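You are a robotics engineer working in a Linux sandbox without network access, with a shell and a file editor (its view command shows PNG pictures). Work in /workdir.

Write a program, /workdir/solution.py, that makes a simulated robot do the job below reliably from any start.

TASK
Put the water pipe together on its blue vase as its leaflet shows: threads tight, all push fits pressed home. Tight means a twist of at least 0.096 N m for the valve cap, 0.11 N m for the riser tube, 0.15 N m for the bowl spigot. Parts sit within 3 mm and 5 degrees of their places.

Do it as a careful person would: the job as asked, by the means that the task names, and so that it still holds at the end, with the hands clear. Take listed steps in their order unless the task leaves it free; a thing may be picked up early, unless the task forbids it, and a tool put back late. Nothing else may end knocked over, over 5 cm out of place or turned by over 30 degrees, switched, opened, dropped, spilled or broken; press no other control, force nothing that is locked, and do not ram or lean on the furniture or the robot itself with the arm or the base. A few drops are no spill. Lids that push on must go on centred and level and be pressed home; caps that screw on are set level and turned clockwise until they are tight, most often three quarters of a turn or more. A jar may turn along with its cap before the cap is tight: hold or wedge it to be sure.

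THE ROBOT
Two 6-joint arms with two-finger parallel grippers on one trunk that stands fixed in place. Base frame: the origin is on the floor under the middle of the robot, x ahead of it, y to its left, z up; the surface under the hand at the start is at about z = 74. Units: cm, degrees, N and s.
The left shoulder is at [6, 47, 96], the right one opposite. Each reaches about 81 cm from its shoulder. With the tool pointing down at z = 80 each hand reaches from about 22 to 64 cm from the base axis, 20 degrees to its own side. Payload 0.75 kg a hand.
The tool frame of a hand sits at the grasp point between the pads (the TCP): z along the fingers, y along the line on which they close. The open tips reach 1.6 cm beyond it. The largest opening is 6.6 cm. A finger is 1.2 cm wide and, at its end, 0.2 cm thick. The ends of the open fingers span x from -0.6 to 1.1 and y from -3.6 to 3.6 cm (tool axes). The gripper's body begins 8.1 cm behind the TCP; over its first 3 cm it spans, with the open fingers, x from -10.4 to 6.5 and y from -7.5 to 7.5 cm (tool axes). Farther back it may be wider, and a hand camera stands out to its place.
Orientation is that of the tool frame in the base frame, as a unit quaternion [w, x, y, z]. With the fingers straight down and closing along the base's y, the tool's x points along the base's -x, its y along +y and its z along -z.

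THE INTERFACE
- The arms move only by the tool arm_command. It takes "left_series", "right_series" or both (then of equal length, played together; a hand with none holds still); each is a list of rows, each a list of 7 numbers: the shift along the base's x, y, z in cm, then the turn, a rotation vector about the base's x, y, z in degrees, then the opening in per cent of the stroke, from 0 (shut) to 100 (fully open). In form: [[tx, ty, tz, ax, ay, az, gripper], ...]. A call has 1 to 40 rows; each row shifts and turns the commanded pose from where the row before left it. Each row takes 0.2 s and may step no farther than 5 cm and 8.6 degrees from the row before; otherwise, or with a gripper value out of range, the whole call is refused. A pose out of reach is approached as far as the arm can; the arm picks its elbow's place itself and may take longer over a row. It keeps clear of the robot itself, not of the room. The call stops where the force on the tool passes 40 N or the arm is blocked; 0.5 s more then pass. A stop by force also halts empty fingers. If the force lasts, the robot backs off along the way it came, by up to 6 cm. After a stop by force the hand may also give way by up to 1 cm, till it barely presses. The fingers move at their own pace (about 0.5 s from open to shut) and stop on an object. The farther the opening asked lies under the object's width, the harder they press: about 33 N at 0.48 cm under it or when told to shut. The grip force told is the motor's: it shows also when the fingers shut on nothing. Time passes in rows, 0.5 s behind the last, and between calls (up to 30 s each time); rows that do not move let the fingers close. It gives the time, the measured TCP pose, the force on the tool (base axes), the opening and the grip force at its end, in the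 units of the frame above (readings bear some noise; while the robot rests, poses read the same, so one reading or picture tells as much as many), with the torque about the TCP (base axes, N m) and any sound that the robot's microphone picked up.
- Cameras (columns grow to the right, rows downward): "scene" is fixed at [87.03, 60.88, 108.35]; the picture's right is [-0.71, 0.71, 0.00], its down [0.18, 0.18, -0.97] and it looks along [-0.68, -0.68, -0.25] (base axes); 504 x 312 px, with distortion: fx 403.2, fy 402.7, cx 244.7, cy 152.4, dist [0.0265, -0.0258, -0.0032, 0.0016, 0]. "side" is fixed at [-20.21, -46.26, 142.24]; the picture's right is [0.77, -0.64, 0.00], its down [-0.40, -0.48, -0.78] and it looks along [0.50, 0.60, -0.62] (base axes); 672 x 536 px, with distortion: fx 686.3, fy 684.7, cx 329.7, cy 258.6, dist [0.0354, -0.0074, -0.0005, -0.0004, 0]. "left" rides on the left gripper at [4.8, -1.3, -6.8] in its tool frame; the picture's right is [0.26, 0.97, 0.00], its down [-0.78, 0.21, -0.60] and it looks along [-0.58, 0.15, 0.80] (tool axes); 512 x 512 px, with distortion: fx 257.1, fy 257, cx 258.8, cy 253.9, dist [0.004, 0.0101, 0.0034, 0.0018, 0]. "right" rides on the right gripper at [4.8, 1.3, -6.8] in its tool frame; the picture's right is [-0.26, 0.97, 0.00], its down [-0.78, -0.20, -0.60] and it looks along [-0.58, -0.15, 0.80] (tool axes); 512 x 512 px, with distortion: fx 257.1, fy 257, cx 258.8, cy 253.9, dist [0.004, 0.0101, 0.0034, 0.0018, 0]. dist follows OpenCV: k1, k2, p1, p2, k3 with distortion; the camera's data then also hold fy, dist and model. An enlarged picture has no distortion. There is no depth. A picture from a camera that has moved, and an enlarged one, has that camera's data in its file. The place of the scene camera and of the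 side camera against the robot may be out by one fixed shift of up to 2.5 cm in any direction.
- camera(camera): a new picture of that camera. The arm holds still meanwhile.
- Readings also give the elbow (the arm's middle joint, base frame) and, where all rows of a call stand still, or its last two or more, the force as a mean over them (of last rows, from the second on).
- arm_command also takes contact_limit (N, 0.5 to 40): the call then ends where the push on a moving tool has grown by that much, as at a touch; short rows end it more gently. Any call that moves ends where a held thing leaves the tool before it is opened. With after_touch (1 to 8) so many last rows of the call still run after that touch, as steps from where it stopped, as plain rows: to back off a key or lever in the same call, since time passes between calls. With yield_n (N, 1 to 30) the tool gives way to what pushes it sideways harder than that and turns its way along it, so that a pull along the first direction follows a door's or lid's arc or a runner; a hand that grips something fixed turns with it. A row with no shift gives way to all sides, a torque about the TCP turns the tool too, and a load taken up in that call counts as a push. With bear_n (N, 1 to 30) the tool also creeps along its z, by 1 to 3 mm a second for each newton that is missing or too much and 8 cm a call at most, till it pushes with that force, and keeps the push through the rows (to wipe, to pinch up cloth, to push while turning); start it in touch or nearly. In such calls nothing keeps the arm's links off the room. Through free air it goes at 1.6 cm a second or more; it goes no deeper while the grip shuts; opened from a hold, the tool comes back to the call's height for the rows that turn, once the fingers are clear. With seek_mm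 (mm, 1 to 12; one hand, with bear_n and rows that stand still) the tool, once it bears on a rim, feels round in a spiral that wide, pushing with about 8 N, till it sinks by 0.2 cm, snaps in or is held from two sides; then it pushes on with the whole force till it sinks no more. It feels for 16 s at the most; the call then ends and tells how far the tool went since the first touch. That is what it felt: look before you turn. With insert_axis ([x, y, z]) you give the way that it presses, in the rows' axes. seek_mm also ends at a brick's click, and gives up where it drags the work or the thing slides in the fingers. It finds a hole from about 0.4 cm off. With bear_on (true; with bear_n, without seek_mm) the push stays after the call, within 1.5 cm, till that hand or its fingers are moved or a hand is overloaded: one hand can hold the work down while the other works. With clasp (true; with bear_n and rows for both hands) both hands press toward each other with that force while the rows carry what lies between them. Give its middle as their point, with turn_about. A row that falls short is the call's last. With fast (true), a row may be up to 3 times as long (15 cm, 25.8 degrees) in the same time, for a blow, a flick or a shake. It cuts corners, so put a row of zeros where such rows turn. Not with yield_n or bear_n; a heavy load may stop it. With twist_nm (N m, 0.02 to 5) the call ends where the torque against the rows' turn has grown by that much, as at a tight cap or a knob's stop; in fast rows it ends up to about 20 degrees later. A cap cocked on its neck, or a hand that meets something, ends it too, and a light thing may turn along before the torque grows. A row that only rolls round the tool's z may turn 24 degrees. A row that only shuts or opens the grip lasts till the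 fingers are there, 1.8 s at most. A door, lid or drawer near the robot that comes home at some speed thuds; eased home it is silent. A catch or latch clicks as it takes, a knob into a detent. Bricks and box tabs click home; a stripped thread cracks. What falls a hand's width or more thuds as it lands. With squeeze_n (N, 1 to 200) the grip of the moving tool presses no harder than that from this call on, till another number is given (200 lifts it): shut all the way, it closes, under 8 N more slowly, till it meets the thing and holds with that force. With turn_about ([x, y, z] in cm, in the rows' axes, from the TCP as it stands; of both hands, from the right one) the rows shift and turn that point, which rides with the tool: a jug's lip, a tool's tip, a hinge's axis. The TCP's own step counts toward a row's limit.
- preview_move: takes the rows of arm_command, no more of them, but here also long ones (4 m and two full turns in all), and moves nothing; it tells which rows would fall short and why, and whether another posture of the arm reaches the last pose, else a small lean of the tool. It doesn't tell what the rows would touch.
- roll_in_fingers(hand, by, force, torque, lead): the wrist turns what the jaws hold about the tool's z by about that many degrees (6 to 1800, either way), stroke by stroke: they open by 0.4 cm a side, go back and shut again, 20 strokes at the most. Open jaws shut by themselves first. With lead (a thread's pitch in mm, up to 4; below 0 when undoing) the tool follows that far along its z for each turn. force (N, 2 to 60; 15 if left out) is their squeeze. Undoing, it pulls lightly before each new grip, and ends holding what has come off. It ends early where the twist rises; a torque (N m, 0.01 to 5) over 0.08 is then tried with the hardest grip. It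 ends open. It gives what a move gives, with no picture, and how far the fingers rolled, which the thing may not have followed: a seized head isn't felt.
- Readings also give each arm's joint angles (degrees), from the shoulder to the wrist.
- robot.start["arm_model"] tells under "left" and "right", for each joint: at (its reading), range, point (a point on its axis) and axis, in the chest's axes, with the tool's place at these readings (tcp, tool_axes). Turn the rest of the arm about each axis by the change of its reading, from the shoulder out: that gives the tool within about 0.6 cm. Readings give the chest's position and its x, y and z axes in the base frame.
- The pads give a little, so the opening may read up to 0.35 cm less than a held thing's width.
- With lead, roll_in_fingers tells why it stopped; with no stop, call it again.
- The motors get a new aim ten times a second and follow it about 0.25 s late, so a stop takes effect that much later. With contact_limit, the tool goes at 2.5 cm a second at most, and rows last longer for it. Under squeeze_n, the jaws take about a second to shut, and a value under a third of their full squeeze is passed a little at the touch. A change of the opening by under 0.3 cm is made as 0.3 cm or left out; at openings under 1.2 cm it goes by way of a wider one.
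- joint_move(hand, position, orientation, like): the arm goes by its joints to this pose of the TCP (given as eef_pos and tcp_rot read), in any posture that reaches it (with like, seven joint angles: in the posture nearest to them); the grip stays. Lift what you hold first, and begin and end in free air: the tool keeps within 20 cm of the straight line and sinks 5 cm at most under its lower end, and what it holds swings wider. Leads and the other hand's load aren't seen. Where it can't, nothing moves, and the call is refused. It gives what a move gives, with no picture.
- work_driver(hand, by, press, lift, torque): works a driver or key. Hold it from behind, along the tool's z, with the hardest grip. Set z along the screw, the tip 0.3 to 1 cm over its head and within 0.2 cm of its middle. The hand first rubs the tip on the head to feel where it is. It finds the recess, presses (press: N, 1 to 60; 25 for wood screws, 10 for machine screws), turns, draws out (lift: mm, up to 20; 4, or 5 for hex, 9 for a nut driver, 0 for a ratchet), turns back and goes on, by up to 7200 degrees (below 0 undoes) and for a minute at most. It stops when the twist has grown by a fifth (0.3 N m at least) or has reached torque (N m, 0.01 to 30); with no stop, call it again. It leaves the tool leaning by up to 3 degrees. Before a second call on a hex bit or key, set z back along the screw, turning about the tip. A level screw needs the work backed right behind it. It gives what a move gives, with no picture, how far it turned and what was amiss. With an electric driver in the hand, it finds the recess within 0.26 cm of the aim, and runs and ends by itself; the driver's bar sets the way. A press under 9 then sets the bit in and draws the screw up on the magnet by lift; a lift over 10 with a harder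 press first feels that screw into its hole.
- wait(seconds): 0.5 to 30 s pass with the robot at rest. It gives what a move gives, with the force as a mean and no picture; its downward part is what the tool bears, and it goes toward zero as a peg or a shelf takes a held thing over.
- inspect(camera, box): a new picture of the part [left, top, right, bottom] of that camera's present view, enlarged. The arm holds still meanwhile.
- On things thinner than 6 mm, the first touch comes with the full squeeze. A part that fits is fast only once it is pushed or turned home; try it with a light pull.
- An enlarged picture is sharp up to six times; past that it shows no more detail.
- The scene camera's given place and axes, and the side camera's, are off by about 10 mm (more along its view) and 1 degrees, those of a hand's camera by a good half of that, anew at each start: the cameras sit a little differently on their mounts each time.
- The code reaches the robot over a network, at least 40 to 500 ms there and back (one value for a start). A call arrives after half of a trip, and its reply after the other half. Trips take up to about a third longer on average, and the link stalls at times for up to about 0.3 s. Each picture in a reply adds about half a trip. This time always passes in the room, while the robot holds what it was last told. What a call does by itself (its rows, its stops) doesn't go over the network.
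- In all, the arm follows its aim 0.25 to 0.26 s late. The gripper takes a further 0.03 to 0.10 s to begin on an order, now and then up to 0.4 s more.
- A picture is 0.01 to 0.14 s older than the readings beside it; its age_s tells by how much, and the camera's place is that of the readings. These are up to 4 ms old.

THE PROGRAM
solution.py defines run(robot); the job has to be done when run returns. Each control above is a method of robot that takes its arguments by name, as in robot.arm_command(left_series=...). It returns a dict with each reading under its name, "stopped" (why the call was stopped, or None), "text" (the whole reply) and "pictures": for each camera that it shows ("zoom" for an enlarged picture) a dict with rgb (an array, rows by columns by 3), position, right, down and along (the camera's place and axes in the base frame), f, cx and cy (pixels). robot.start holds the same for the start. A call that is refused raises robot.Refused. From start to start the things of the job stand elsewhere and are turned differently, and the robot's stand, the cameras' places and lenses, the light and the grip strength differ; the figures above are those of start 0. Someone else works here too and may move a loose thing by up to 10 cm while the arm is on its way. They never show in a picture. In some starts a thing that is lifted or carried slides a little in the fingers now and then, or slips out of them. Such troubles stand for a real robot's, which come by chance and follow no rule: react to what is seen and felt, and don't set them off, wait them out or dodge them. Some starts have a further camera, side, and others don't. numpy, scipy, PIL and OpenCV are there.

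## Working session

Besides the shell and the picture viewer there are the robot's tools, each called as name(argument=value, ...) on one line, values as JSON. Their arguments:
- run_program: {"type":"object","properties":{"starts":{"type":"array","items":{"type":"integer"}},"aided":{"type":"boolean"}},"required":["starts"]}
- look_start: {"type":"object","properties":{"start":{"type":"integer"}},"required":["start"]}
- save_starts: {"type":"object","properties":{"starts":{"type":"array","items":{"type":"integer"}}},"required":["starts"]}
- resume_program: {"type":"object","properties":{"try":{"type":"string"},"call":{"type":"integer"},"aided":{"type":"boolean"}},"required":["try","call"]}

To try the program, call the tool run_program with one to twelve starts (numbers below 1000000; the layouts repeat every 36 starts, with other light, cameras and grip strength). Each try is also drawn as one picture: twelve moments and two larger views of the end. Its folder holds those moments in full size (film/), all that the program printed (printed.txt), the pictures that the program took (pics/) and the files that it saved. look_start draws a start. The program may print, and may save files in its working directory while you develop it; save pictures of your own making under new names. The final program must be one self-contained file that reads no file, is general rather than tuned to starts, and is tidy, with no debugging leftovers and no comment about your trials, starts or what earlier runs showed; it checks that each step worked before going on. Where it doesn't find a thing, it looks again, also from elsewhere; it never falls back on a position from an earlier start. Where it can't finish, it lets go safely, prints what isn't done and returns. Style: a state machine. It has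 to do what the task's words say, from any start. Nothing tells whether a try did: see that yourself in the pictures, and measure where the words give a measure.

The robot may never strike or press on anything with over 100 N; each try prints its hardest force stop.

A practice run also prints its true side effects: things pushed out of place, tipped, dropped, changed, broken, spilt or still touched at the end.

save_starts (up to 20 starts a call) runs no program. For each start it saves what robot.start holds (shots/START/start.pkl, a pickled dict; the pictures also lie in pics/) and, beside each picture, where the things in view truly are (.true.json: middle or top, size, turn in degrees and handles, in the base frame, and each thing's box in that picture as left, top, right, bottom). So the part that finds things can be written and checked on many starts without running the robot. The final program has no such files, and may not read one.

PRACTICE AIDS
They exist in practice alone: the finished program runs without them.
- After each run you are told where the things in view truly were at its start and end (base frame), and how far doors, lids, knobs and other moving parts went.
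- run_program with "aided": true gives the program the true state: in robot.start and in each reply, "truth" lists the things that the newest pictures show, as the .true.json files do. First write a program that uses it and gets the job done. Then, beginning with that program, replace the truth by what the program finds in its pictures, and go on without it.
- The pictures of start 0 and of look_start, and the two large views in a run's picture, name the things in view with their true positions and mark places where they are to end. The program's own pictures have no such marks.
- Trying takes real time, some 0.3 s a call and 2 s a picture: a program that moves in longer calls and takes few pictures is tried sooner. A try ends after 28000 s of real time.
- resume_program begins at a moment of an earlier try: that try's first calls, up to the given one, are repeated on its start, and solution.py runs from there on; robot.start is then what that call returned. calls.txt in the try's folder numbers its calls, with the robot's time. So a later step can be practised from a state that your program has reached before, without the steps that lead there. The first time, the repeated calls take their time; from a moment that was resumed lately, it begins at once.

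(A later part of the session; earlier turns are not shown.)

```bash
cd /workdir/dev; cat src/j_errands.py; cat src/i_look.py
```

```text
# ---------------------------------------------------------------- choosing places and errands

HOVER = 0.3


def footprint(thing):
    return norm((thing.pose @ thing.shape.corners - thing.middle)[:, :2], axis=1).max()


def lift(thing):
    """How far a part has to rise before it is free; a raised one may stand in or round something."""
    raised = thing.middle[2] > TABLE + 5 and thing.name != "vase"
    return max([4.5] + [step.mouth + 2 for step in STEPS if raised and step.name == thing.name])


def lifted(arm, thing):
    """The tool's pose once it has lifted a thing; the vase is too heavy to be lifted straight up at arm's length."""
    inward = (arm.model.shoulder - arm.tool.pose.p) * [1, 1, 0]
    nearer = max(norm(inward) - 64, 0) * (thing.name == "vase")
    return arm.tool.pose.shifted((lift(thing) + min(nearer, 1.5)) * EZ + nearer * unit(inward))


def put_downs(name, grip):
    """The poses in which a part can be put down with a grip, those that leave it upright and the hand above it first."""
    def slant(pose):
        return (pose @ grip.pose).axis[2] - 0.6 * pose.axis[2]

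    return sorted((min((resting(name, rest @ Pose(rot(EZ * spin))) for spin in range(0, 360, 5)), key=slant)
                   for rest in rests(name)), key=slant)


class Planner(Crew):
    """Chooses the pipe's site, places to put parts down, and the hands and grips that take them there."""

    def __init__(self, robot):
        super().__init__(robot)
        self.site, self.inside, self.bumps = None, None, []

    def loose(self):
        return [thing for thing in self.world.known() if not thing.parent and thing.name not in FIXTURES + ("vase",)]

    def distances(self, things):
        """For each square of the chart, the level distance to the nearest of these things."""
        points = np.vstack([cloud(thing.name, thing.pose) for thing in things] + [np.zeros((1, 3))])
        return cKDTree(np.unique(points[:, :2].round(1), axis=0)).query(self.chart.spots[..., :2])[0]

    def free_table(self):
        """For each square, how far the table round it is known to be free of all but the kit's own parts."""
        fixtures = self.distances([thing for thing in self.world.known() if thing.name in FIXTURES])
        bumps = [norm((self.chart.spots - bump)[..., :2], axis=-1) for bump in self.bumps]
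        return np.min([fixtures, self.chart.away(self.chart.clutter()) + 1, self.inside + 3, *bumps], 0)

    def fence(self):
        """Notes the area within which the parts lay; things are only ever put down there."""
        points = np.vstack([cloud(thing.name, thing.pose) for thing in self.loose() + [self.things["vase"]]])
        sides = ConvexHull(points[:, :2]).equations
        self.inside = -(self.chart.spots[..., :2] @ sides[:, :2].T + sides[:, 2]).max(-1)

    def spans(self, spots):
        """The level distances of spots from the nearer shoulder and from the farther one."""
        return np.sort([norm((spots - arm.model.shoulder)[..., :2], axis=-1) for arm in self.arms], 0)

    def awkwardness(self, spots):
        """How badly the pipe would stand at these spots for one arm to work from above while the other watches."""
        near, far = self.spans(spots)
        cramped = np.maximum(38 - near, 0) + 0.8 * np.maximum(35 - spots[..., 0], 0)
        return 3 * np.maximum(near - 49.5, 0) + 0.4 * np.maximum(far - 68, 0) + cramped

    def best_site(self):
        vase = self.things["vase"]
        cost = self.awkwardness(self.chart.spots) + 0.05 * norm(self.chart.spots - vase.pose.p, axis=-1)
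        cost += 10 * np.maximum(7.5 - self.free_table(), 0)
        for name, room in (("rack", 9), ("leaflet", 10)):
            cost += np.maximum(room - self.distances([self.things[name]] * self.things[name].known), 0)
        for thing in self.loose():
            distance = self.distances([thing])
            cost += (2.5 + 3 * (thing.name in ("hub", "dish"))) * (distance < 7.0) + 0.7 * (distance < 9)
        return self.chart.spots[np.unravel_index(cost.argmin(), cost.shape)]

    @contextlib.contextmanager
    def foreseeing(self, thing):
        """Has the room count as taken that the pipe will fill and overhang by the time that a part is due."""
        stages = [stage for stage, step in enumerate(STEPS) if step.name == thing.name]
        columns = [peg(6.0, (0, 11 + 1.4 * stage)) if stage > 1 else SHAPES["vase"] for stage in stages]
        self.reserved = [self.site + column.surface(0.7)[0] for column in columns]
        yield
        self.reserved = []

    def sited(self):
        vase = self.things["vase"].pose
        return norm(self.site - vase.p) < 2 and angle(vase.axis, EZ) < 3

    def bumped(self):
        """Whether a thing has met something unseen on being put down at the site."""
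        return any(norm((bump - self.site)[:2]) < 2 for bump in self.bumps)

    def on_site(self, thing):
        return not self.sited() and self.chart.read(self.distances([thing]), self.site[None])[0] < 6.9

    def hemmed(self, thing):
        """Whether a part will be hard to get at once the pipe stands on its site."""
        if norm(thing.middle - self.site) > 25 + thing.shape.radius or thing.name == "ball":
            return False
        now = min(map(price, self.picks(thing, *self.loose())), default=np.inf)
        with self.foreseeing(thing):
            return min(map(price, self.picks(thing, self.things["vase"], *self.loose())), default=np.inf) > now + 6

    def holder(self, thing):
        return next((arm for arm in self.arms if arm.held is thing), None)

    def picks(self, thing, *unless):
        """The ways to take a part from where it is, or else the way in which it is held."""
        arm = self.holder(thing)
        if arm:
            return [Way(0.0, arm, Grip(thing.local.inv, arm.width, 1.1), thing.pose)]
        spaces, found = [self.space(arm, thing, *unless) for arm in self.arms], []
        for play, every in ((AMPLE, 15), (SCANT, 4)):
            if sum(way.cost < 10 for way in found) < 3:
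                found += [way for space in spaces for way in space.ways(
                    grips(thing.name, play), alike(thing.name, thing.pose, every), lift(thing), BALANCE.get(thing.name))]
        return found

    def errand_to(self, thing, picks, goals, rise):
        """The best errand that brings a part to one of some poses, from which it can rise so far, or None."""
        spaces = {arm: self.space(arm, thing) for arm in self.arms}
        errands, place = [], (goals, rise, BALANCE.get(thing.name))
        for arm in self.arms:
            own = {pick.grip: pick for pick in picks if pick.arm is arm}
            errands += [Errand(thing, own[put.grip], put) for put in spaces[arm].ways(own, *place)]
        best = min(errands, key=price, default=None)
        if not picks or thing.name == "vase" or best and best.cost < min(map(price, picks)) + 9:
            return best
        puts = [put for arm in {pick.arm.other for pick in picks} for put in spaces[arm].ways(grips(thing.name, AMPLE), *place)]
        pairs = sorted(((pick.cost + put.cost, pick, put) for pick in picks for put in puts if pick.arm is not put.arm), key=first)
        relays = (meeting(thing, spaces, pick, put) for cost, pick, put in pairs[:400] if not best or cost + 5 < best.cost)
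        return min([*errands, *itertools.islice(filter(None, relays), 3)], key=price, default=None)

    def fitting(self, step):
        thing = self.things[step.name]
        with self.foreseeing(thing):
            picks = self.picks(thing)
        return self.errand_to(thing, picks or self.picks(thing), [self.seat(step) @ spin for spin in SPINS], step.mouth + 2)

    def free_places(self, thing, shunned):
        """Spots with room for a part, away from the site and from some other spots, the handiest first."""
        shunned += (self.site,) * (thing.name != "vase")
        others = self.distances([other for other in self.loose() + [self.things["vase"]] if other is not thing])
        room = np.min([others, self.free_table(), *(norm(self.chart.spots - spot, axis=-1) - 8.5 for spot in shunned)], 0)
        near, far = self.spans(self.chart.spots)
        cost = 12 / np.clip(room - footprint(thing), 0.01, 4.0) + (np.maximum(near - 50, 0) / 4) ** 2
        cost += norm(self.chart.spots - thing.middle, axis=-1) / 15 + np.clip(far - 62, 0, 15) * (thing is self.newest)
        while cost.min() < 40:
            spot = self.chart.spots[np.unravel_index(cost.argmin(), cost.shape)]
            cost[norm(self.chart.spots - spot, axis=-1) < 4] = np.inf
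            yield spot

    def clearing(self, thing, *shunned):
        """The errand that takes a part to a free place, or None."""
        picks = self.picks(thing)
        choice = put_downs(thing.name, min(picks, key=first).grip) if picks else []
        for rest in choice[:2 if thing.name in LONG or thing.parent else 1]:
            for spot in itertools.islice(self.free_places(thing, shunned), 8):
                moved = rest.shifted((spot - rest @ thing.pivot) * [1, 1, 0] + HOVER * EZ)
                with self.foreseeing(thing):
                    errand = self.errand_to(thing, picks, [moved.turned(spin.R, spot) for spin in SPINS], 4.0)
                if errand:
                    return errand
        return None

    def dumping(self, arm):
        """The last way to get rid of a held thing: to lower it onto a free place as it hangs; or None."""
        thing, pick = arm.held, self.picks(arm.held)[0]
        attitudes = [Pose(tool_axes(0, tilt)) @ thing.local for tilt in (0, -20, 20, -40, 40)]
        for rest in sorted(attitudes, key=lambda rest: angle(rest.axis, resting(thing.name, rest).axis)):
            for spot, gap in itertools.product(itertools.islice(self.free_places(thing, ()), 12), (HOVER, 1.0, 2.0)):
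                moved = rest.shifted([*(spot - rest @ thing.pivot)[:2], TABLE + gap - cloud(thing.name, rest)[:, 2].min()])
                for put in self.space(arm, thing).ways([pick.grip], [moved.turned(spin.R, spot) for spin in SPINS], 4.0):
                    return Errand(thing, pick, put)
        return None

    def easing(self, thing):
        """The errand that brings a part to a handier place, or else takes away a neighbour that hems it in."""
        errand, count = self.clearing(thing, thing.middle), len(self.picks(thing))
        near = sorted(self.loose(), key=lambda other: norm(other.middle - thing.middle) - other.shape.radius)
        for other in [other for other in near if other.name not in (thing.name, "ball")][:3]:
            if not errand and len(self.picks(thing, other)) > 2 * count:
                errand = self.clearing(other, thing.middle, other.middle)
        return errand

    def tugging(self, thing):
        """The errand that drags a part over the table, nearer to an arm and away from the rack, or None."""
        body, others = cloud(thing.name, thing.pose)[::3], self.space(self.arms[0], thing).tree
        shade = np.maximum(12 - self.distances([self.things["rack"], self.things["vase"]]), 0)
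        shade += 2 * np.maximum(self.spans(self.chart.spots)[0] - 62, 0) + 3 * np.maximum(1 - self.free_table(), 0)
        drags, errands = [], []
        for azimuth, length in itertools.product(range(0, 360, 15), (5, 9, 13)):
            shift = length * level(azimuth)
            gaps = np.array([others.query(body + share * shift)[0].min() for share in np.linspace(0, 1, length + 1)])
            if gaps[1:].min() > min(gaps[0] - 0.1, 0.5):
                drags.append((self.chart.read(shade, body + shift).mean() + 2 / (gaps[2:].min() + 0.3) + length / 5, shift))
        for arm in self.arms * bool(drags):
            space = self.space(arm, thing)
            for nip in sorted(self.space(arm).nips(thing), key=first)[:20]:
                tools = [(nip.pose @ nip.grip.pose).shifted(share * shift + HOVER * EZ) for _, shift in drags for share in (0.3, 0.6, 1)]
                costs = space.rate(tools, 2.0, 1.0).reshape(-1, 3).max(1) / 2 + list(map(first, drags))
                if nip.grip.closing:
                    costs[[abs(unit(shift) @ tools[0].R[:, 1]) < 0.9 for _, shift in drags]] = np.inf
                errands.append(Errand(thing, nip, Way(costs.min(), arm, nip.grip, nip.pose.shifted(drags[costs.argmin()][1]))))
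        return min((errand for errand in errands if errand.cost < np.inf), key=price, default=None)

    def over(self, step, z, opening, *unless, tilt=0):
        """For each arm, the tool's poses over a seat, in clockwise order, and what each of them costs."""
        ways = [spin @ on_tiptoe(tool_axes(0, tilt), z) for spin in SPINS]
        for arm in self.arms:
            tools = [self.seat(step) @ way for way in ways]
            rolls = [arm.model.side * arm.tool.solve(tool.R, tool.p)[0][5] for tool in tools]
            order = [i for i in np.argsort(rolls) if abs(rolls[i]) < 168]
            space = self.space(arm, self.things[step.name], *unless)
            yield arm, [ways[i] for i in order], space.rate([tools[i].shifted(0.3 * EZ) for i in order], opening, 0.5)

    def skew(self):
        """How far the pipe has to turn clockwise for the farther arm to hold it by its hose port, clear of the trunk."""
        hub = self.things["hub"]
        toward = max((arm.model.shoulder - hub.middle for arm in self.arms), key=norm) + 10 * EX
        return wrap(heading(hub.pose.R[:, 0]) - heading(toward))

    def turning(self, step):
        """The best way for one hand to turn a part while the other holds the hub, as (cost, arc, hold)."""
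        hub, (z, width), found = self.things["hub"], step.pinch, [(np.inf, None, None)]
        beside_ports = [grip for grip in grips("hub", AMPLE) + grips("hub", SCANT) if grip.width > 2.35 and grip.pose.axis[0] < -0.7]
        for arm, ways, costs in self.over(step, z, width + SCANT):
            sweep = [Grip(self.seat(step) @ way, width, SCANT) for way in ways]
            for hold in self.space(arm.other, hub).ways(beside_ports, [hub.pose], 0.0) if costs.min() < np.inf else ():
                free = [cost < costs.min() + 4 and hands_gap(hold.grip.at(hub.pose), grip) > 0.25 for cost, grip in zip(costs, sweep)]
                found += [(costs[run].mean() + hold.cost / 2 + 40 / (len(ways[run]) - 1), ways[run], hold)
                          for run, in ndimage.find_objects(ndimage.label(free)[0]) if len(ways[run]) > 2]
        return min(found, key=first)


# ---------------------------------------------------------------- getting about and looking round

COLOURED = ("blue", "clay", "green", "orange", "wood", "brass", "red")
GREY = ("white", "black", "steel")
WORK_MIDDLE = np.array([40.0, 0.0, TABLE])
BOXES = ([128, 0, 384, 256], [0, 0, 256, 256], [256, 0, 512, 256])
POINTERS = ("hub", "black seal", "valve cap")


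def verdict(checks):
    """True if any of these checks saw its thing, else False if any missed it in plain view, else None."""
    return max((bool(check) for check in checks if check is not None), default=None)


class Crew:
    """The two arms, which keep out of each other's way and lend each other their eyes."""

    def __init__(self, robot):
        self.world = World(robot)
        self.arms, self.things, self.chart = self.world.arms, self.world.things, self.world.chart
        self.floor, self.todo, self.reserved = TABLE + 15, list(STEPS), []

    @property
    def newest(self):
        """The part that is being fitted; those fitted before it move only with the vase."""
        return self.things[self.todo[0].name] if self.todo else None

    def seat(self, step):
        """The pose in which a part is home; once the hub is in, it is turned as the hub is."""
        pose, hub = self.things[step.onto].pose @ step.seat, self.things["hub"]
        return spun_like(pose, hub.pose) if hub.base.name == "vase" else pose

    def space(self, arm, *unless, headroom=0.0):
        return Space(self.world, arm, max(self.floor, TABLE + headroom), self.reserved, unless)

    def travel(self, arm, goal):
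        """Takes an arm to a posture round all that is known to be in the way."""
        for attempt, margin in enumerate((2.0, 1.95, 1.8, 1.2, 0.7)):
            route = self.space(arm).route(goal, margin)
            if route is not None:
                arm.move(route, 3.0 if arm.held else 4.0)
                if abs(arm.tool.q - goal).max() < 6:
                    return
            elif attempt == 0 and goal is not PARK and not arm.other.busy:
                self.park(arm.other)
        raise Trouble(f"the {arm.hand} arm found no clear way")

    def park(self, arm):
        arm.claims = arm.other.claims = []
        self.travel(arm, PARK)

    def approach(self, arm, pose, *later):
        """Takes the tool to a pose, with the other arm clear of that and of the poses that are to follow."""
        near = arm.tool.solve(later[-1].R, later[-1].p)[0]
        postures = np.array([arm.tool.solve(each.R, each.p, near)[0] for each in (pose, *later)])
        space, arm.other.claims = self.space(arm), []
        if not arm.other.busy and space.apart(postures, space.balls()).min() < 2.5:
            self.park(arm.other)
        arm.failures.append(later[-1])
        self.travel(arm, postures[0])
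        arm.failures.pop()
        arm.claims = list(postures)

    def go_see(self, arm, *view):
        """Takes an arm to the best viewpoint, if there is one, high enough to clear parts that may have strayed."""
        q = self.space(arm, headroom=4.0).viewpoint(*view)
        if q is not None:
            self.travel(arm, q)
        return q is not None

    def calibrate(self, arm):
        """Learns where the hand's camera sits, from pictures of the fingers at two openings."""
        for opening in (3.0, Arm.STROKE):
            arm.set_fingers(opening)
            shot = Shot(self.world, arm, [120, 120, 400, 400])
            fit = shot.match(arm.tool, fingers(round(arm.width, 2))[0])
            if fit.score > 0.3:
                shot.absorb(arm.tool, fit)

    def hope(self, wanted, near):
        """Rates the chart's squares as places of missing things: near a point, or among the other parts."""
        leads = [thing.middle for thing in self.world.known() if thing.name not in FIXTURES and thing.trust > SURE]
        middle = np.mean([*leads, WORK_MIDDLE], 0) if near is None else near
        hope = np.exp(-norm((self.chart.spots - middle)[..., :2] / ([28, 40] if near is None else 14), axis=-1) ** (
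            2 if near is None else 1))
        hope *= np.clip(self.chart.away(self.chart.clutter()) / 8, 0.05, 1)
        if self.things["leaflet"].known:
            behind = self.things["leaflet"].pose.inv @ self.chart.spots
            hope *= (behind[..., 0] < -8) | (abs(behind[..., 1]) > 21)
        for thing in map(self.things.get, wanted):
            if 0 < thing.trust <= SURE:
                hope += 6 * (norm((self.chart.spots - thing.middle)[..., :2], axis=-1) < 6)
        return hope

    def search(self, wanted, views, near=None):
        """Looks over the table, from one place after another, until the wanted things are found."""
        self.chart.searched[:] = 0
        sights = [EZ]
        for count in range(views):
            if all(self.things[name].trust > SURE for name in wanted):
                break
            promise = ndimage.gaussian_filter(self.hope(wanted, near) * 0.4 ** self.chart.searched, 7, mode="constant")
            spot = self.chart.spots[np.unravel_index(promise.argmax(), promise.shape)]
            self.chart.searched += norm(self.chart.spots - spot, axis=-1) < 9
            arm = min(self.arms, key=lambda arm: norm(spot - arm.model.shoulder))
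            ring = spot + np.array([4 * level(azimuth) + EZ for azimuth in range(0, 360, 45)])
            if norm((arm.other.tool.pose.p - spot)[:2]) < 32:
                self.park(arm.other)
            arm.spread()
            arm.other.claims = []
            if self.go_see(arm, ring, (30, 34, 40), (50, 62, 74, 86), lambda sight, distance: (
                    -3 * sight[:, 2] - distance / 10 - (sight @ np.transpose(sights)).max(1) ** 9)):
                sights.append(unit(spot - arm.tool.camera.pose.p))
                self.sweep(arm, len(wanted) == 1 or count > 7)

    def sweep(self, arm, fallen):
        self.world.relax()
        shots = [Shot(self.world, arm, box) for box in BOXES]
        for shot in shots:
            self.world.review(shot)
            self.world.scan(shot, COLOURED, fallen)
        if self.floor > TABLE:
            self.world.seek_leaflet(arm)
        for shot in shots:
            self.world.scan(shot, GREY, fallen)
        for shot in shots:
            self.chart.add(shot)

    def pipe(self):
        """The vase and the parts that are fast on it, those that show most clearly first."""
        parts = [thing for thing in self.world.known() if thing.base.name == "vase" and thing is not self.newest]
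        return sorted(parts, key=lambda part: (PAINT[part.name] == "steel", -part.shape.radius))

    def look(self, arm, thing, margin=1.0):
        """Checks a thing in a close picture."""
        return self.world.check(Shot.of(self.world, arm, thing, margin), thing, thing if thing is self.newest else thing.base)

    def look_at_pipe(self, arm, point=None, radius=None):
        """Checks the pipe and then the newest part, in a picture of one place or of it all; gives both verdicts."""
        vase = self.things["vase"]
        if point is None:
            top = self.seat(self.todo[0]) @ self.newest.pivot
            point, radius = (vase.middle + top) / 2, max(norm(vase.middle - top) / 2 + 3, 8)
        shot = Shot(self.world, arm, arm.box_round(point, radius))
        fits = {part.name: self.world.check(shot, part, None if part.name in ("hose spigot", "riser", "dish") else vase, 0.45)
                for part in self.pipe() if part.name == self.todo[0].onto or part.name != "ball" and shot.shows(part.middle)}
        seen = verdict(fits.values()) if verdict(map(fits.get, POINTERS)) is not False else False
        return seen, self.world.check(shot, self.newest, self.newest)

    def make_sure(self, arm, thing, insist=True):
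        """Checks that a thing is where it is believed to be, if need be through the other hand's camera."""
        seen = self.look(arm, thing)
        if insist and seen and seen.score < 0.53 and not thing.parent:
            self.world.reconsider(arm, thing, seen)
        if not seen and (insist or seen is False):
            if not arm.other.busy:
                self.watch(arm.other, thing, arm.tool)
            if not self.look(arm.other, thing):
                lost = thing if thing is self.newest else thing.base
                lost.trust = SURE if lost.parent or lost.name == "vase" else 0.0
                raise Trouble(f"the {thing.name} was not seen where it should be")

    def find_again(self, thing):
        """Looks for a thing near its place in a hand or on the pipe, and then over the table."""
        placed = thing.parent or thing.name == "vase"
        if not ((placed or thing.middle[2] > TABLE + 7) and self.find_near(thing)):
            thing.trust *= not placed
            self.search([thing.name], 10, thing.middle if thing.sightings else None)
            if not thing.known or thing.name == "vase" and not self.find_near(thing):
                thing.trust, thing.sightings = min(thing.trust, SURE), thing.sightings * bool(placed)
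                raise Trouble(f"the {thing.name} was not found")
        thing.trust = max(thing.trust, SURE + 0.01)
        self.world.settle(self.things["vase"])
        for arm in self.arms:
            if arm.held and arm.held.parent is not arm.tool:
                arm.held = None

    def find_near(self, thing):
        """Looks from one side after another, ever more widely, round the place where a thing is believed to be."""
        arm = min((arm for arm in self.arms if not arm.held), key=lambda arm: norm(thing.middle - arm.model.shoulder))
        pointers, sights = [part for part in self.pipe() if part.name in POINTERS and part.base is thing], []
        for share in (1, 3, 7) if thing.name == "vase" else (1, 2, 3):
            thing.jostle(0.7 if thing is arm.other.held else share)
            sights.append(self.watch(arm, thing, arm.tool, thing.middle + 8 * bool(pointers) * EZ, sights))
            if thing is arm.other.held:
                pairs = itertools.product(*((range(0, 360, 12), [0]) if thing.shape.round else [range(-84, 85, 12)] * 2))
                found = self.find_turn(arm, thing, [thing], PINCH, [rot(EY * a) @ rot(thing.local.axis * b) for a, b in pairs])
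            else:
                fit = self.look(arm, thing, 1 + share)
                found = fit and fit.score > 0.45 and fit.weakest() > 0.15 and (not pointers or self.find_turn(
                    arm, thing, pointers, thing.middle + 9 * EZ, [rot(EZ * turn) for turn in range(0, 360, 10)]))
            if found:
                return True
        return False

    def find_turn(self, arm, thing, parts, point, rotations):
        """Tries these rotations of a thing, about a point of what bears it, against a picture of its parts."""
        start, middle = thing.local, thing.pose @ thing.local.inv @ point
        shot = Shot(self.world, arm, arm.box_round(middle, 1.3 * thing.shape.radius + 1))
        inward, blockers = shot.camera.pose.inv, shot.blockers(*(part.shape for part in parts), SHAPES["hose spigot"])

        def agreement(R, closely=False):
            thing.local = start.turned(R, point)
            return sum(shot.match(part, part.shape).score if closely else
                       search(shot.view, part.shape, inward @ part.pose, 0.7, blockers)[0][0] for part in parts)

        thing.jostle(0.7)
        likely = [np.eye(3)] + sorted(rotations, key=agreement, reverse=True)[:5]
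        agreement(max(likely, key=functools.partial(agreement, closely=True)))
        found = any([self.world.check(shot, part, least=0.47) for part in parts])
        if not found:
            thing.local = start
        return found

    def face_leaflet(self):
        """Looks at the leaflet from far enough off to see both of its ends."""
        leaflet = self.things["leaflet"]
        spot = leaflet.middle if leaflet.known else WORK_MIDDLE + [30, 0, 12]
        arm = min(self.arms, key=lambda arm: norm(spot - arm.model.shoulder))
        self.park(arm.other)
        if self.go_see(arm, spot[None] - 2 * EX, (42, 48, 54), (15, 25, 35), lambda sight, distance: (
                5 * sight[:, 0] + distance / 10)):
            leaflet.trust /= 2
            self.world.seek_leaflet(arm)

    def watch(self, arm, thing, reference, point=None, shunned=()):
        """Takes an arm to where its camera tells most about how a thing lies against another; gives its line of sight."""
        point, radius = thing.middle if point is None else point, min(thing.shape.radius, 2.0)
        doubt = self.world.doubt_between(thing, reference, point)[:3, :3] + 0.02 ** 2 * np.eye(3)

        def worth(sight, distance):
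            along = sight[:, :, None] * sight[:, None]
            gain = (along / 0.012 ** 2 + (np.eye(3) - along) / 0.0015 ** 2) / distance[:, None, None] ** 2
            left = np.trace(np.linalg.inv(np.linalg.inv(doubt) + gain), axis1=1, axis2=2)
            return -np.log(left) - distance / 12 - sum(4 * np.exp(6 * (sight @ old - 1)) for old in shunned)

        ring = point + np.array([radius * level(azimuth) + z * EZ for azimuth in range(0, 360, 45) for z in (-0.7, 0.7)])
        arm.spread()
        arm.claims = []
        views = ((26, 32), (30, 45)) if thing.name == "vase" else ((15, 19, 24, 31), (12, 24, 38))
        self.go_see(arm, ring, *views, worth)
        return unit(point - arm.tool.camera.pose.p)
```

```bash
cd /workdir/dev; cat src/h_plan.py; cat src/f_arm.py
```

```text
# ---------------------------------------------------------------- the leaflet's steps, and ways to hold the parts

class Step:
    """A part's seat on the part under it, how far above the seat the two meet, and how it is made fast.

    The fingertips can press on the part at a (height, opening), and a push fit then snaps home.
    A thread is turned by a pinch at a (height, width) and needs a torque (N m).
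    """

    def __init__(self, name, onto, seat, entry, offset=0.0, stem=0.0, press=None, snaps=False, torque=None, pinch=None):
        self.name, self.onto, self.entry, self.mouth = name, onto, entry, entry + stem
        self.press, self.snaps, self.torque, self.pinch = press, snaps, torque, pinch
        self.seat = Pose(p=(offset, 0, seat))


STEPS = [
    Step("white seal", "vase", 8.9, 1.6, press=(2.5, 4.3), snaps=True),
    Step("hub", "white seal", -6.0, 1.82, stem=6.68, press=(10.6, 3.8), snaps=True),
    Step("ball", "hub", 10.7, 1.22, -PORT),
    Step("black seal", "hub", 11.11, 1.0, PORT, press=(1.8, 1.6), snaps=True),
    Step("valve cap", "hub", 10.77, 1.15, -PORT, torque=0.096, pinch=(0.6, 2.58)),
    Step("hose spigot", "black seal", 0.5, 1.3, press=(4.1, 0.0), snaps=True),
    Step("riser", "hub", 10.78, 0.67, press=(1.5, 1.7), torque=0.11, pinch=(0.45, 2.79)),
    Step("collar", "riser", 1.5, 6.9, press=(2.6, 1.5)),
    Step("bead", "riser", 4.1, 4.3, press=(3.0, 1.55)),
    Step("dish", "riser", 7.1, 1.3, press=(0.26, 1.6)),
    Step("bowl spigot", "riser", 7.5, 0.9, press=(1.3, 2.05), torque=0.15, pinch=(0.45, 2.7)),
    Step("orange seal", "bowl spigot", 1.3, 1.5, press=(0.79, 2.6), snaps=True),
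    Step("head", "orange seal", 0.79, 1.21, press=(5.2, 4.75), snaps=True),
    Step("lid", "head", 4.5, 0.7, press=(1.6, 2.5)),
]
HUB, OFF_AXIS = STEPS[1], STEPS[2:6]

# Places to pinch: the point (x, z) on the part, its width there, the slope of the wall (degrees), and how far
# a soft part is squashed to hold it. A cone can only be pinched at its foot (z = 0), with the fingertips on the table.
HOLDS = {
    "vase": [(0, 9.4, 5.27)],
    "white seal": [(2.18, 2.15, 0.95), (1.91, 0.4, 0.43)],
    "hub": [(PORT, 11.55, 2.3), (-PORT, 11.5, 1.78), (4.6, 9.7, 2.4), (-4.6, 9.7, 2.4), (0, 9.8, 5.19), (0, 7.55, 3.38)],
    "ball": [(0, 0.8, 1.2)],
    "black seal": [(0, 1.6, 2.3, 0, 0.16), (0, 0.3, 1.62, 0, 0.16)],
    "valve cap": [(0, 1.4, 2.58), (0, 0.5, 2.58)],
    "hose spigot": [(0, 3.35, 1.34), (0, 1.7, 1.88)],
    "riser": [(0, 3.0, 1.0), (0, 6.6, 1.0), (0, 1.0, 2.79), (0, 0.45, 2.79)],
    "collar": [(0, 0, 3.57)],
    "bead": [(0, 1.7, 3.8)],
    "dish": [(5.5, 1.05, 0.25, 33)],
    "bowl spigot": [(0, 2.2, 1.58), (0, 0.7, 2.7)],
    "orange seal": [(0, 1.6, 2.35, 0, 0.2), (0, 0.4, 3.19, 0, 0.2)],
    "head": [(0, 4.55, 5.37), (0, 0.9, 3.57)],
    "lid": [(0, 2.8, 1.77), (0, 0.8, 5.6)],
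}
AMPLE, SCANT = 1.5, 0.9
SPINS = [Pose(rot(EZ * spin)) for spin in range(0, 360, 15)]
# The far corners (x, y toward the middle, z) of the boxes that the robot keeps clear round its trunk and a shoulder.
TRUNK = np.array([[17.7, 99.0, 85.3], [15.0, -33.0, 92.0]])
PARK = np.array([10.0, -25.0, 105.0, 0.0, 100.0, 0.0])


def on_tiptoe(R, z):
    """The tool's pose with these axes in which the lowest edge of the fingertips is at this height on a part's axis."""
    return Pose(R, z * EZ - R @ [PINCH[0] - np.clip(1.4 * R[2, 0], -0.35, 0.35), 0, TIP])


class Grip:
    """The tool's pose in a part's frame, the part's width there, and the openings that let it in and hold it."""

    rank, low = 0.0, False

    def __init__(self, pose, width, play, closing=0.0):
        self.pose, self.width, self.opening, self.closing = pose, width, min(width + play, Arm.STROKE), closing

    def holds(self, width):
        """Whether fingers that came to rest this far apart have the part as planned."""
        return abs(width - (self.closing or self.width - 0.15)) < 0.5 if self.width else width > 0.3

    @classmethod
    def on(cls, R, play, x, z, width, slope=0, squash=None):
        R = rot(EY * slope) @ R
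        grip = cls(Pose(R, [x, 0, z] - R @ PINCH), width, play, width - squash if squash else 0.0)
        if z == 0:
            grip.pose, grip.low = on_tiptoe(R, 0.13 + 0.2 * abs(R[2, 0])), True
        return grip

    def at(self, pose):
        return Grip(pose @ self.pose, self.width, self.opening - self.width)

    def gap(self, body):
        """The least gap to the part's own points as the hand comes in and the fingers begin to close."""
        stages = [(back, hand_balls(self.opening)) for back in (0, 0.7, 1.5, 3)] + [(0, hand_balls(self.width + 0.7))]
        return min((body.query(backed(self.pose, back) @ balls[:, :3])[0] - balls[:, 3]).min() for back, balls in stages)


@functools.lru_cache(None)
def grips(name, play):
    """The grips on a part, each ranked by its place and by the play that the open fingers leave."""
    body, found = cKDTree(SHAPES[name].surface(0.15)[0]), []
    for rank, hold in enumerate(HOLDS[name]):
        spins = range(0, 360, 30) if name == "hub" else (90, -90) if hold[0] else (0,)
        for spin, tilt in itertools.product(spins, range(-168, 181, 12 if play == AMPLE else 6)):
            grip = Grip.on(tool_axes(spin, tilt), play, *hold)
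            if grip.gap(body) > 0.21:
                grip.rank = rank * (0.3 if name == "hub" else 1.5) + 5 * (AMPLE - play)
                found.append(grip)
    return found


def bite(points, normals, tool):
    """How surely (1 at best) the pads would hold a surface if they closed at about this pose, and how far apart."""
    (x, y, z), facing = (tool.inv @ points).T, normals @ tool.R[:, 1]
    squares, widths = [], []
    for aside, deeper in ((0, 0), (0.3, 0), (-0.3, 0), (0, 0.25), (0, -0.25)):
        between = (abs(x - PINCH[0] - aside) < 0.45) & (abs(z - TIP + 0.55 - deeper) < 0.5) & (abs(y) < Arm.STROKE / 2)
        if between.sum() < 6:
            return 0.0, 0.0
        low, high = y[between].min(), y[between].max()
        squares.append(min(facing[between & (y > high - 0.1)].max(), -facing[between & (y < low + 0.1)].min()))
        widths.append(high - low)
    return min(squares) - np.ptp(widths) / 3, widths[0]


def alike(name, pose, every):
    """The poses that are the same to a thing as this one; for one that stands, at every so many degrees."""
    if not SHAPES[name].round:
        return [pose]
    plain = Pose(rot(EZ * heading(pose.axis)) @ rot(EY * angle(pose.axis, EZ)), pose.p)
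    if abs(pose.axis[2]) > 0.7:
        return [plain @ Pose(rot(EZ * spin)) for spin in range(0, 360, every)]
    return [plain @ Pose(rot(EZ * (side + spin))) for side in (0, 180) for spin in (-45, -36, *range(-30, 31, 5), 36, 45)]


def backed(tool, distance):
    return tool.shifted(-distance * tool.axis)


# ---------------------------------------------------------------- planning postures and routes

@functools.lru_cache(60)
def hand_balls(width):
    """Balls (x, y, z, radius) that cover the hand at this opening."""
    half = [(x, width / 2 + 0.08 + 0.27 * h, TIP - h, 0.08 + 0.17 * h) for h in (0.1, 0.6, 1.2, 2.0, 3.0, 4.2)
            for x in np.linspace(-0.1 - 0.25 * h, 0.76 + 0.08 * h, 3)]
    half += [(x, width / 2 + 1.5, z, 1.15) for x in (-1.7, 0, 1.7) for z in (-4.4, -6.2)]
    half += [(x, y, -8.5, 2.0) for x in (-1.1, 1.1) for y in (1.2, 3.7, 6.2)]
    half += [(4.9, 1.1, -7.5, 2.3), (-5.5, 0.5, -12, 3.2), (-8.2, 0.5, -12, 3.2)]
    return np.vstack([half, np.multiply(half, [1, -1, 1, 1]), [(0, 0, z, 4.0) for z in (-12.5, -16, -19.5)]])


def arm_balls(tool, q, balls):
    """The middles and radii of the balls round the hand and the forearm, for a stack of postures."""
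    R, tcp, elbow, wrist, _ = tool.model.chain(q)
    forearm = elbow[:, None] + (wrist - elbow)[:, None] * np.linspace(0.2, 0.9, 7)[:, None]
    middles = np.concatenate([balls[:, :3] @ R.transpose(0, 2, 1) + tcp[:, None], forearm], 1)
    return tool.base.local @ middles, np.r_[balls[:, 3], np.full(7, 3.8)]


def cloud(name, pose):
    shape = SHAPES[name]
    return pose @ shape.surface(0.4 if shape.radius < 15 else 1.2)[0]


class Space:
    """The room that an arm has among the things and the furniture."""

    def __init__(self, world, arm, floor, reserved, unless):
        self.world, self.arm, self.tool, self.floor = world, arm, arm.tool, floor
        things = [thing for thing in world.things.values() if thing.known or thing.base.name == "vase" and thing.sightings]
        points = [cloud(thing.name, thing.pose) for thing in things if thing not in (*unless, arm.held)]
        self.tree = cKDTree(np.vstack([*points, *reserved, np.zeros((1, 3))]), balanced_tree=False)
        self.clutter = world.chart.away(world.chart.clutter())

    def balls(self):
        """The balls round the hand as it is now, and round what it holds."""
        hand = hand_balls(round(max(self.arm.width, self.arm.opening), 1))
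        if not self.arm.held:
            return hand
        load = self.arm.held.local @ self.arm.held.shape.surface(1.0)[0]
        return np.vstack([hand, np.c_[load, np.full(len(load), 0.2)]])

    def gaps(self, q, balls):
        """For each posture, the least gap between the arm and the room."""
        points, radii = arm_balls(self.tool, q, balls)
        z = points[..., 2]
        things = np.minimum(self.tree.query(points, distance_upper_bound=6.5)[0], 6.5)
        as_read = arm_balls(self.tool, q - self.tool.errors[0], balls)[0]
        trunk = norm(np.maximum((self.tool.base.local.inv @ as_read)[:, :, None] * [1, self.tool.model.side, 1] - TRUNK, 0),
                     axis=-1).min(-1)
        clutter = np.hypot(self.world.chart.read(self.clutter, points), np.maximum(z - TABLE - 3, 0))
        floor = z - self.floor - radii
        return np.min([things - radii, trunk - radii, floor + 0.5, 4 * floor - 0.3, np.maximum(clutter - radii, 0.25)], (0, 2))

    def apart(self, q, balls):
        """For each posture, the least gap to the other arm, where it is and where it is about to be."""
        other = self.arm.other
        theirs, sizes = arm_balls(other.tool, np.array([other.tool.q, *other.claims]), hand_balls(round(other.width)))
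        points, radii = arm_balls(self.tool, q, balls)
        distance, nearest = cKDTree(theirs.reshape(-1, 3)).query(points, 3)
        return (distance - sizes[nearest % len(sizes)] - radii[:, None]).min((1, 2))

    def strain(self, q, room):
        """What a posture costs for being near a joint's limit, a straight wrist or a straight arm."""
        cost = 10 / (abs(room) + 1.5) + 4 * np.exp(-(q[:, 4] / 14) ** 2) + (q[:, 3] / 80) ** 2 + (q[:, 5] / 160) ** 4
        straight = 10 * np.exp((math.degrees(self.tool.model.crank) + 10 - q[:, 2]) / 14)
        return np.where(room > 0, cost + straight, np.inf)

    def rate(self, tools, opening, rise):
        """What it costs to work at each of these tool poses, to back away from it and to rise from it."""
        R, p = np.array([tool.R for tool in tools]), np.array([tool.p for tool in tools])
        there = self.tool.solve(R, p)
        solved = [there] + [self.tool.solve(R, p + shift, there[0]) for shift in (-2 * R[..., 2], -5 * R[..., 2], rise * EZ)]
        cost = np.max([self.strain(q, room) for q, room in solved], 0)
        for failed in self.arm.failures:
            cost += 4 * np.exp(-norm(p - failed.p, axis=1) / 3 - norm(R - failed.R, axis=(1, 2)) ** 2)
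        gap = np.full(len(tools), 1.8)
        for q, _ in solved:
            some = np.isfinite(cost) & (gap > 0.08)
            gap[some] = np.minimum(gap[some], self.gaps(q[some], hand_balls(round(opening, 1))))
        return np.where(gap > 0.08, cost + 1.2 / np.maximum(gap, 0.08), np.inf)

    def route(self, goal, margin):
        """Postures that lead to the goal and, away from their ends, keep a margin to everything; or None."""
        start, balls, random = self.tool.q, self.balls(), np.random.default_rng(int(10 * margin))
        nodes = [start, goal]
        for q in (start, goal):
            pose = self.tool.at(q)
            aside = random.uniform([-9, -9, 0], [9, 9, 22], (8 if margin > 1.9 else 24, 3))
            for shift in (4 * EZ, 9 * EZ, 15 * EZ, -6 * pose.axis, -12 * pose.axis, *aside):
                raised, room = self.tool.solve(pose.R, pose.p + shift, q)
                nodes += [raised] * int(room > 0)
        for share, back, bend in random.uniform([-0.2, 5, -10], [1.2, 50, 35], (30, 3)):
            between = start + (goal - start) * np.clip(share + random.normal(0, 0.2, 6), 0, 1)
            nodes.append(np.clip(between + [0, -back, bend, 0, (back - bend) / 2, 0], *(self.tool.model.limits + [6, -6]).T))
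        nodes = np.array(nodes)
        nodes = nodes[np.r_[True, True, self.gaps(nodes[2:], balls) > 0]]
        ends = np.minimum(self.gaps(nodes[:2], balls), self.apart(nodes[:2], balls) - 1)
        tips = self.tool.model.chain(nodes[:2])[1]

        def clear(a, b):
            q = np.linspace(a, b, int(abs(b - a) @ [1.0, 1.0, 0.8, 0.3, 0.4, 0.2] / (margin + 0.5)) + 3)
            need = (ends - 0.25 + 0.07 * margin * norm(self.tool.model.chain(q)[1][:, None] - tips, axis=-1)).min(1)
            return (np.minimum(self.gaps(q, balls), self.apart(q, balls) - 1) >= np.minimum(need, margin)).all()

        lengths = norm((nodes[:, None] - nodes) * [1, 1, 1, 0.6, 0.6, 0.4], axis=-1) + 6
        tried = set()
        while True:
            before = dijkstra(lengths, indices=0, return_predecessors=True)[1]
            if before[1] < 0:
                return None
            path = [1]
            while path[0]:
                path.insert(0, before[path[0]])
            for edge in set(zip(path, path[1:])) - tried:
                tried.add(edge)
                lengths[edge] *= clear(*nodes[list(edge)])
            if all(lengths[edge] for edge in zip(path, path[1:])):
                return nodes[path[1:]]

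    def viewpoint(self, points, distances, slopes, worth):
        """The posture from which the camera best sees these points; worth(sight, distance) rates a line of sight."""
        target, gaze = points.mean(0), swing([-0.2, 0, 1], EZ)
        lines = list(itertools.product(range(0, 360, 15), slopes))
        R = np.array([tool_axes(azimuth, 90 - slope) for azimuth, slope in lines])
        line, roll, distance = np.array(list(itertools.product(range(len(lines)), range(5), distances))).T
        sight = R[line, :, 2]
        R = R[line] @ turns(2, np.radians(60.0 * (roll - 2))) @ gaze
        eyes = target - sight * distance[:, None]
        q, room = self.tool.solve(R, eyes - R @ self.tool.mount.p)
        cost = 0.5 * self.strain(q, room - 2) + norm(q - self.tool.q, axis=1) / 150 - worth(sight, distance)
        other, balls = self.arm.other, self.balls()
        screens = [(shape, other.tool.pose) for shape in (HAND, *fingers(round(other.width, 2)))]
        screens += [(thing.shape, thing.pose) for thing in self.world.known()]

        @functools.lru_cache(None)
        def hidden_share(k):
            eye = Pose(p=eyes[line == k][0]).inv
            near = [(shape, eye @ pose) for shape, pose in screens if in_line(
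                SHAPES["white seal"], eye @ Pose(p=target), shape, eye @ pose)]
            return hidden(eye @ points, near).mean()

        best = np.inf, None
        for i in np.argsort(cost):
            if cost[i] >= best[0] - 1.0:
                break
            total = cost[i] + 5 * hidden_share(line[i])
            if total < best[0] and self.apart(q[[i]], balls)[0] > 3 and self.gaps(q[[i]], balls)[0] > 2.2:
                best = total, q[i]
        return best[1]

    def ways(self, choice, poses, rise, balance=None):
        """For each grip of a choice that will do, the best of these poses of a part at which to take it or to let it go.

        A heavy part pivots in the fingers if its point of balance lies far to the side of the line on which they close.
        """
        found, up = [], np.array([pose.R[2] for pose in poses])
        for grip in choice:
            lean = up @ grip.pose.R
            askew = abs(lean[:, 1]) - abs(grip.pose.R[2, 1])
            some = np.flatnonzero((lean[:, 2] < 0.25) & (askew < 0.75))
            if len(some):
                cost = self.rate([poses[i] @ grip.pose for i in some], grip.opening, rise) + grip.rank / 2
                cost += np.degrees(np.arccos(np.minimum(-lean[some, 2], 1))) / 30 + 5 * abs(askew[some])
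                if balance is not None:
                    cost += (up[some] @ cross(balance - grip.pose @ PINCH, grip.pose.R[:, 1]) / 2) ** 6
                found.append(Way(cost.min(), self.arm, grip, poses[some[cost.argmin()]]))
        return sorted((way for way in found if way.cost < np.inf), key=first)

    def nips(self, thing):
        """The ways to get any bit of a part between the fingertips, if only well enough to drag it; a cone is not squeezed."""
        spots = [(x, 0, z) for x, z, *_ in HOLDS[thing.name]] + [z * EZ for z in np.arange(0.7, thing.shape.height, 1.4)]
        ahead, found = heading(thing.middle - self.tool.model.shoulder), []
        axes = [tool_axes(ahead + aside, tilt, roll) for aside in range(-56, 57, 8)
                for tilt in (0, 12, 24, *range(34, 63, 4)) for roll in range(-90, 91, 15)]
        for spot in np.maximum(thing.pose @ np.array(spots), [-np.inf, -np.inf, TABLE + 0.65]):
            tools = [Pose(R, spot - R @ (PINCH + 0.1 * EZ)) for R in axes]
            for opening in (2.8, 4.4, Arm.STROKE):
                costs = self.rate(tools, opening, 1.0)
                for i in np.argsort(costs)[:min(60, np.isfinite(costs).sum())]:
                    square, width = bite(*thing.shape.surface(0.15), thing.pose.inv @ tools[i])
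                    grip = Grip(thing.pose.inv @ tools[i], 0.0, opening, width * (thing.name == "collar"))
                    if square > 0.4:
                        found.append(Way(costs[i] + 25 * (1 - square) + 4 * abs(tools[i].R[2, 1]), self.arm, grip, thing.pose))
        return found


Way = collections.namedtuple("Way", "cost arm grip pose")


class Errand:
    """An arm takes a part at one pose and brings it to another, where the other arm's errand may begin."""

    def __init__(self, thing, pick, put, onward=None):
        self.thing, self.arm, self.grip, self.start, self.goal = thing, pick.arm, pick.grip, pick.pose, put.pose
        self.onward, self.cost = onward, pick.cost + put.cost + (onward.cost + 2 if onward else 0)


def hands_gap(one, other):
    """The room between two hands as they come to these grips and close, less an allowance that grows toward the wrists."""
    balls = [np.vstack([hand_balls(grip.width), hand_balls(grip.opening), hand_balls(grip.opening) - [0, 0, 2, 0]])
             for grip in (one, other)]
    sizes = [each[:, 3] + 0.08 * (TIP - each[:, 2]) for each in balls]
    return (cdist(one.pose @ balls[0][:, :3], other.pose @ balls[1][:, :3]) - sizes[0][:, None] - sizes[1]).min()


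@functools.lru_cache(4000)
def spin_between(name, giver, taker):
    """The turn of a part about its axis that leaves most room between two hands with these grips, or None."""
    gap, spin = max(((hands_gap(giver, taker.at(spin)), spin) for spin in SPINS[::3 if SHAPES[name].round else 24]), key=first)
    return spin if gap > 0.25 else None


def meeting(thing, spaces, pick, put):
    """The errand in which one hand passes a part to the other in free air, or None."""
    spin = spin_between(thing.name, pick.grip, put.grip)
    if spin is None:
        return None
    tools = {pick.arm: pick.grip.pose, put.arm: spin @ put.grip.pose}
    facing = swing(tools[pick.arm].axis - tools[put.arm].axis, put.arm.model.shoulder - pick.arm.model.shoulder)
    R = np.array([rot([pitch, 0, yaw]) @ rot(EY * roll) @ facing
                  for pitch, yaw, roll in itertools.product((-20, 0, 20), (-25, 0, 25), range(0, 360, 20))])
    spots = np.array(list(itertools.product((27, 35, 43), (-20, -10, 0, 10, 20), (TABLE + 12, TABLE + 20))), float)
    R, spots = np.tile(R, (len(spots), 1, 1)), np.repeat(spots, len(R), 0)
    p, cost, postures = spots - R @ thing.pivot, (spots[:, 2] - TABLE) / 12, {}
    for arm, tool in tools.items():
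        postures[arm], room = arm.tool.solve(R @ tool.R, p + R @ tool.p)
        cost = cost + spaces[arm].strain(postures[arm], room - 6)
    for i in np.argsort(cost)[:min(60, (cost < 12).sum())]:
        poses = Pose(R[i], p[i]), Pose(R[i], p[i]) @ spin
        if spaces[pick.arm].tree.query(cloud(thing.name, poses[0]), distance_upper_bound=3)[0].min() > 3:
            give, take = (Way(spaces[way.arm].rate([pose @ way.grip.pose], way.grip.opening, 0)[0] / 2, way.arm, way.grip, pose)
                          for way, pose in zip((pick, put), poses))
            if give.cost + take.cost < cost[i] / 2 + 1.5:
                return Errand(thing, pick, give, Errand(thing, take, put))
    return None


# ---------------------------------------------------------------- moving an arm

class Trouble(Exception):
    """A step did not work out; the message tells what was seen or felt."""


class Arm:
    """Drives one arm to true postures, allowing for the give (degrees per N m) and the drag in its joints."""

    STROKE = 6.6
    GIVE = np.array([0.3, 0.155, 0.17, 0.7, 0.35, 1.0])
    DRAG = np.array([0.27, 0.1, 0.08, 0.1, 0.1, 0.28])
    DRAG_UNDER_LOAD = np.array([0.0, 0.08, 0.08, 0.0, 0.0, 0.0])

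    def __init__(self, robot, belief, sounds, hand):
        self.robot, self.sounds, self.hand, self.other = robot, sounds, hand, None
        self.model = Kinematics(robot.start, hand)
        motors = self.read(robot.start)
        self.lens = View.of(robot.start["pictures"][hand])
        self.tool = Tool(belief, self.model, motors, self.model.forward(motors).inv @ self.lens.pose)
        self.sense, self.opening, self.held, self.steadies = np.zeros(6), self.STROKE, None, False
        self.claims, self.failures = [], []
        self.aim = self.lead(motors)

    @property
    def busy(self):
        return bool(self.held or self.steadies)

    def read(self, reply):
        self.width, self.force = reply[self.hand + "_width"], np.array(reply[self.hand + "_force"])
        self.torque = np.array(reply[self.hand + "_wrist_torque"])
        axes = Rotation.from_quat(np.roll(reply[self.hand + "_tcp_rot"], -1)).as_matrix()
        motors = np.array(reply[self.hand + "_joint angles"])[Kinematics.MOVING]
        return self.model.refined(motors, 0.03, Pose(axes, reply[self.hand + "_eef_pos"]), (0.02, 0.06))

    def listen(self, reply):
        self.sounds.update(re.findall("snap|pop", str(reply.get("heard"))))
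        return reply

    def heed(self, reply):
        for arm in (self, self.other):
            arm.tool.follow(arm.read(reply))
        self.listen(reply)
        for arm in (self, self.other):
            if arm.held and f"({arm.hand} hand): the held thing left" in str(reply["stopped"]):
                thing, arm.held = arm.held, None
                thing.put(thing.pose, variances(0.3, 3.0))
                thing.trust = 0.0
                raise Trouble(f"the {thing.name} slipped out of the {arm.hand} hand")
        return reply

    def picture(self, box=None):
        if box is None:
            view = View.of(self.listen(self.robot.camera(camera=self.hand))["pictures"][self.hand])
        else:
            view = View.of(self.listen(self.robot.inspect(camera=self.hand, box=box))["pictures"]["zoom"])
        self.tool.follow(self.model.refined(self.tool.motors, 0.2, view.pose @ self.tool.mount.inv, (0.01, 0.03)))
        return view

    def box_round(self, point, radius):
        """The square of the camera's picture that shows a ball in the room."""
        uv = self.lens.project(self.tool.camera.pose.inv @ point + radius * np.vstack([np.eye(3), -np.eye(3)]))
        half = int(np.clip(0.55 * np.ptp(uv, axis=0).max(), 43, self.lens.size.min() // 2))
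        u, v = np.clip(uv.mean(0), half, self.lens.size - half).astype(int).tolist()
        return [u - half, v - half, u + half, v + half]

    def lag(self, motors, push=0.0):
        """The aim that holds the motors at these angles while the tool pushes down (N), and the drag to either side."""
        borne = (WEIGHTS.get(self.held.name, 0.3) if self.held else 0.0) - push
        load = self.model.weights(motors) - 0.01 * np.degrees(borne * self.model.jacobian(motors)[2])
        return motors - self.GIVE * load, self.DRAG + self.DRAG_UNDER_LOAD * abs(load)

    def lead(self, motors, push=0.0):
        middle, drag = self.lag(motors, push)
        return middle + self.sense * drag

    def resync(self):
        self.aim = self.lead(self.tool.motors)

    def play(self, aims, pace):
        """Takes the aim through these motor angles, at up to pace cm a row."""
        rows, before = [], self.model.forward(self.aim)
        for aim in aims:
            rates = [self.model.jacobian(q) @ (aim - self.aim) for q in np.linspace(self.aim, aim, 5)]
            count = int(max(max(norm(rate[:3]) / pace, norm(rate[3:]) / min(7.8, 8 * pace)) for rate in rates)) + 1
            shares = np.r_[np.arange(0.5 if pace > 2 else 1, count), count] / count
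            for pose in map(self.model.forward, self.aim + shares[:, None] * (aim - self.aim)):
                rows.append([*difference(pose, before, np.zeros(3)).tolist(), 100 * self.opening / self.STROKE])
                before = pose
            self.aim = aim
        for start in range(0, len(rows), 40):
            reply = self.heed(self.robot.arm_command(**{self.hand + "_series": rows[start:start + 40]}))
            if reply["stopped"] or "can't take that pose" in reply["text"]:
                self.resync()
                return reply["stopped"]
        return None

    def move(self, postures, pace=4.0, free=True, push=0.0):
        """Goes through true postures: in free air, till it has swung out, or else perhaps held up by what it touches."""
        aims, motors = [], self.tool.motors
        middle, drag = self.lag(motors, push)
        self.sense = np.clip((self.aim - middle) / drag, -1, 1)
        for goal in map(self.tool.motors_for, postures):
            sense, most = self.sense, np.minimum(0.8 + 0.3 * abs(goal - motors), 1)
            self.sense = np.clip(sense + (goal - motors) / 0.1, np.minimum(-most, sense), np.maximum(most, sense))
            if abs(sense - self.sense)[:3].max() > 1:
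                aims.append(self.lead(motors, push))
            aims.append(self.lead(goal, push))
            motors = goal
        rest = 1 + int(1 + pace) if free else 1
        stopped = self.play(aims + aims[-1:] * rest, pace)
        if free:
            self.resync()
            if stopped:
                raise Trouble(f"the {self.hand} arm was stopped: {stopped}")
        return stopped

    def glide(self, pose, pace=1.0, free=True):
        """Takes the tool to a pose along a straight line."""
        here = self.tool.pose
        shares = np.linspace(0, 1, int(norm(pose.p - here.p) / 2.5) + 2)[1:]
        solved = [self.tool.solve(step.R, step.p, self.tool.q) for step in (here.toward(pose, s) for s in shares)]
        if min(room for _, room in solved) < -4:
            raise Trouble(f"a place is beyond the reach of the {self.hand} arm")
        return self.move([q for q, _ in solved], pace, free)

    def reach(self, pose, within, point=PINCH, pace=1.0):
        """Glides to a pose and corrects, until a point of the tool is within so many cm of its place."""
        miss = pose @ point - self.tool.pose @ point
        for attempt in range(6):
            if norm(miss * [1, 1, 0.6]) < within * (1 + attempt / 8):
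                break
            askew = norm(rotvec(pose.R @ self.tool.pose.R.T)) > 1.0
            self.glide(pose if askew or norm(miss) > 1.0 else self.tool.pose.shifted(miss), pace)
            before, miss = miss, pose @ point - self.tool.pose @ point
            if attempt and norm(miss) > 0.2 + 1.5 * within and norm(miss - before) < 0.08:
                raise Trouble(f"the {self.hand} hand met something on its way")

    def lean(self, pose, force):
        """Pushes straight down with about this force (N) on what holds the tool up at a pose."""
        here, below = (self.tool.motors_for(self.tool.solve(pose.R, pose.p - depth * EZ, self.tool.q)[0]) for depth in (0, 1))
        self.sense = np.clip(3 * (below - here), -1, 1) * min(force / 5, 1)
        return self.play([self.lead(here, force)] * 3, 0.5)

    def set_fingers(self, opening):
        self.opening = float(np.clip(opening, 0.0, self.STROKE))
        self.play([self.aim], 1.0)

    def spread(self):
        """Has empty fingers open during the next move, which clears the camera's view."""
        if not self.held:
            self.opening = self.STROKE
```

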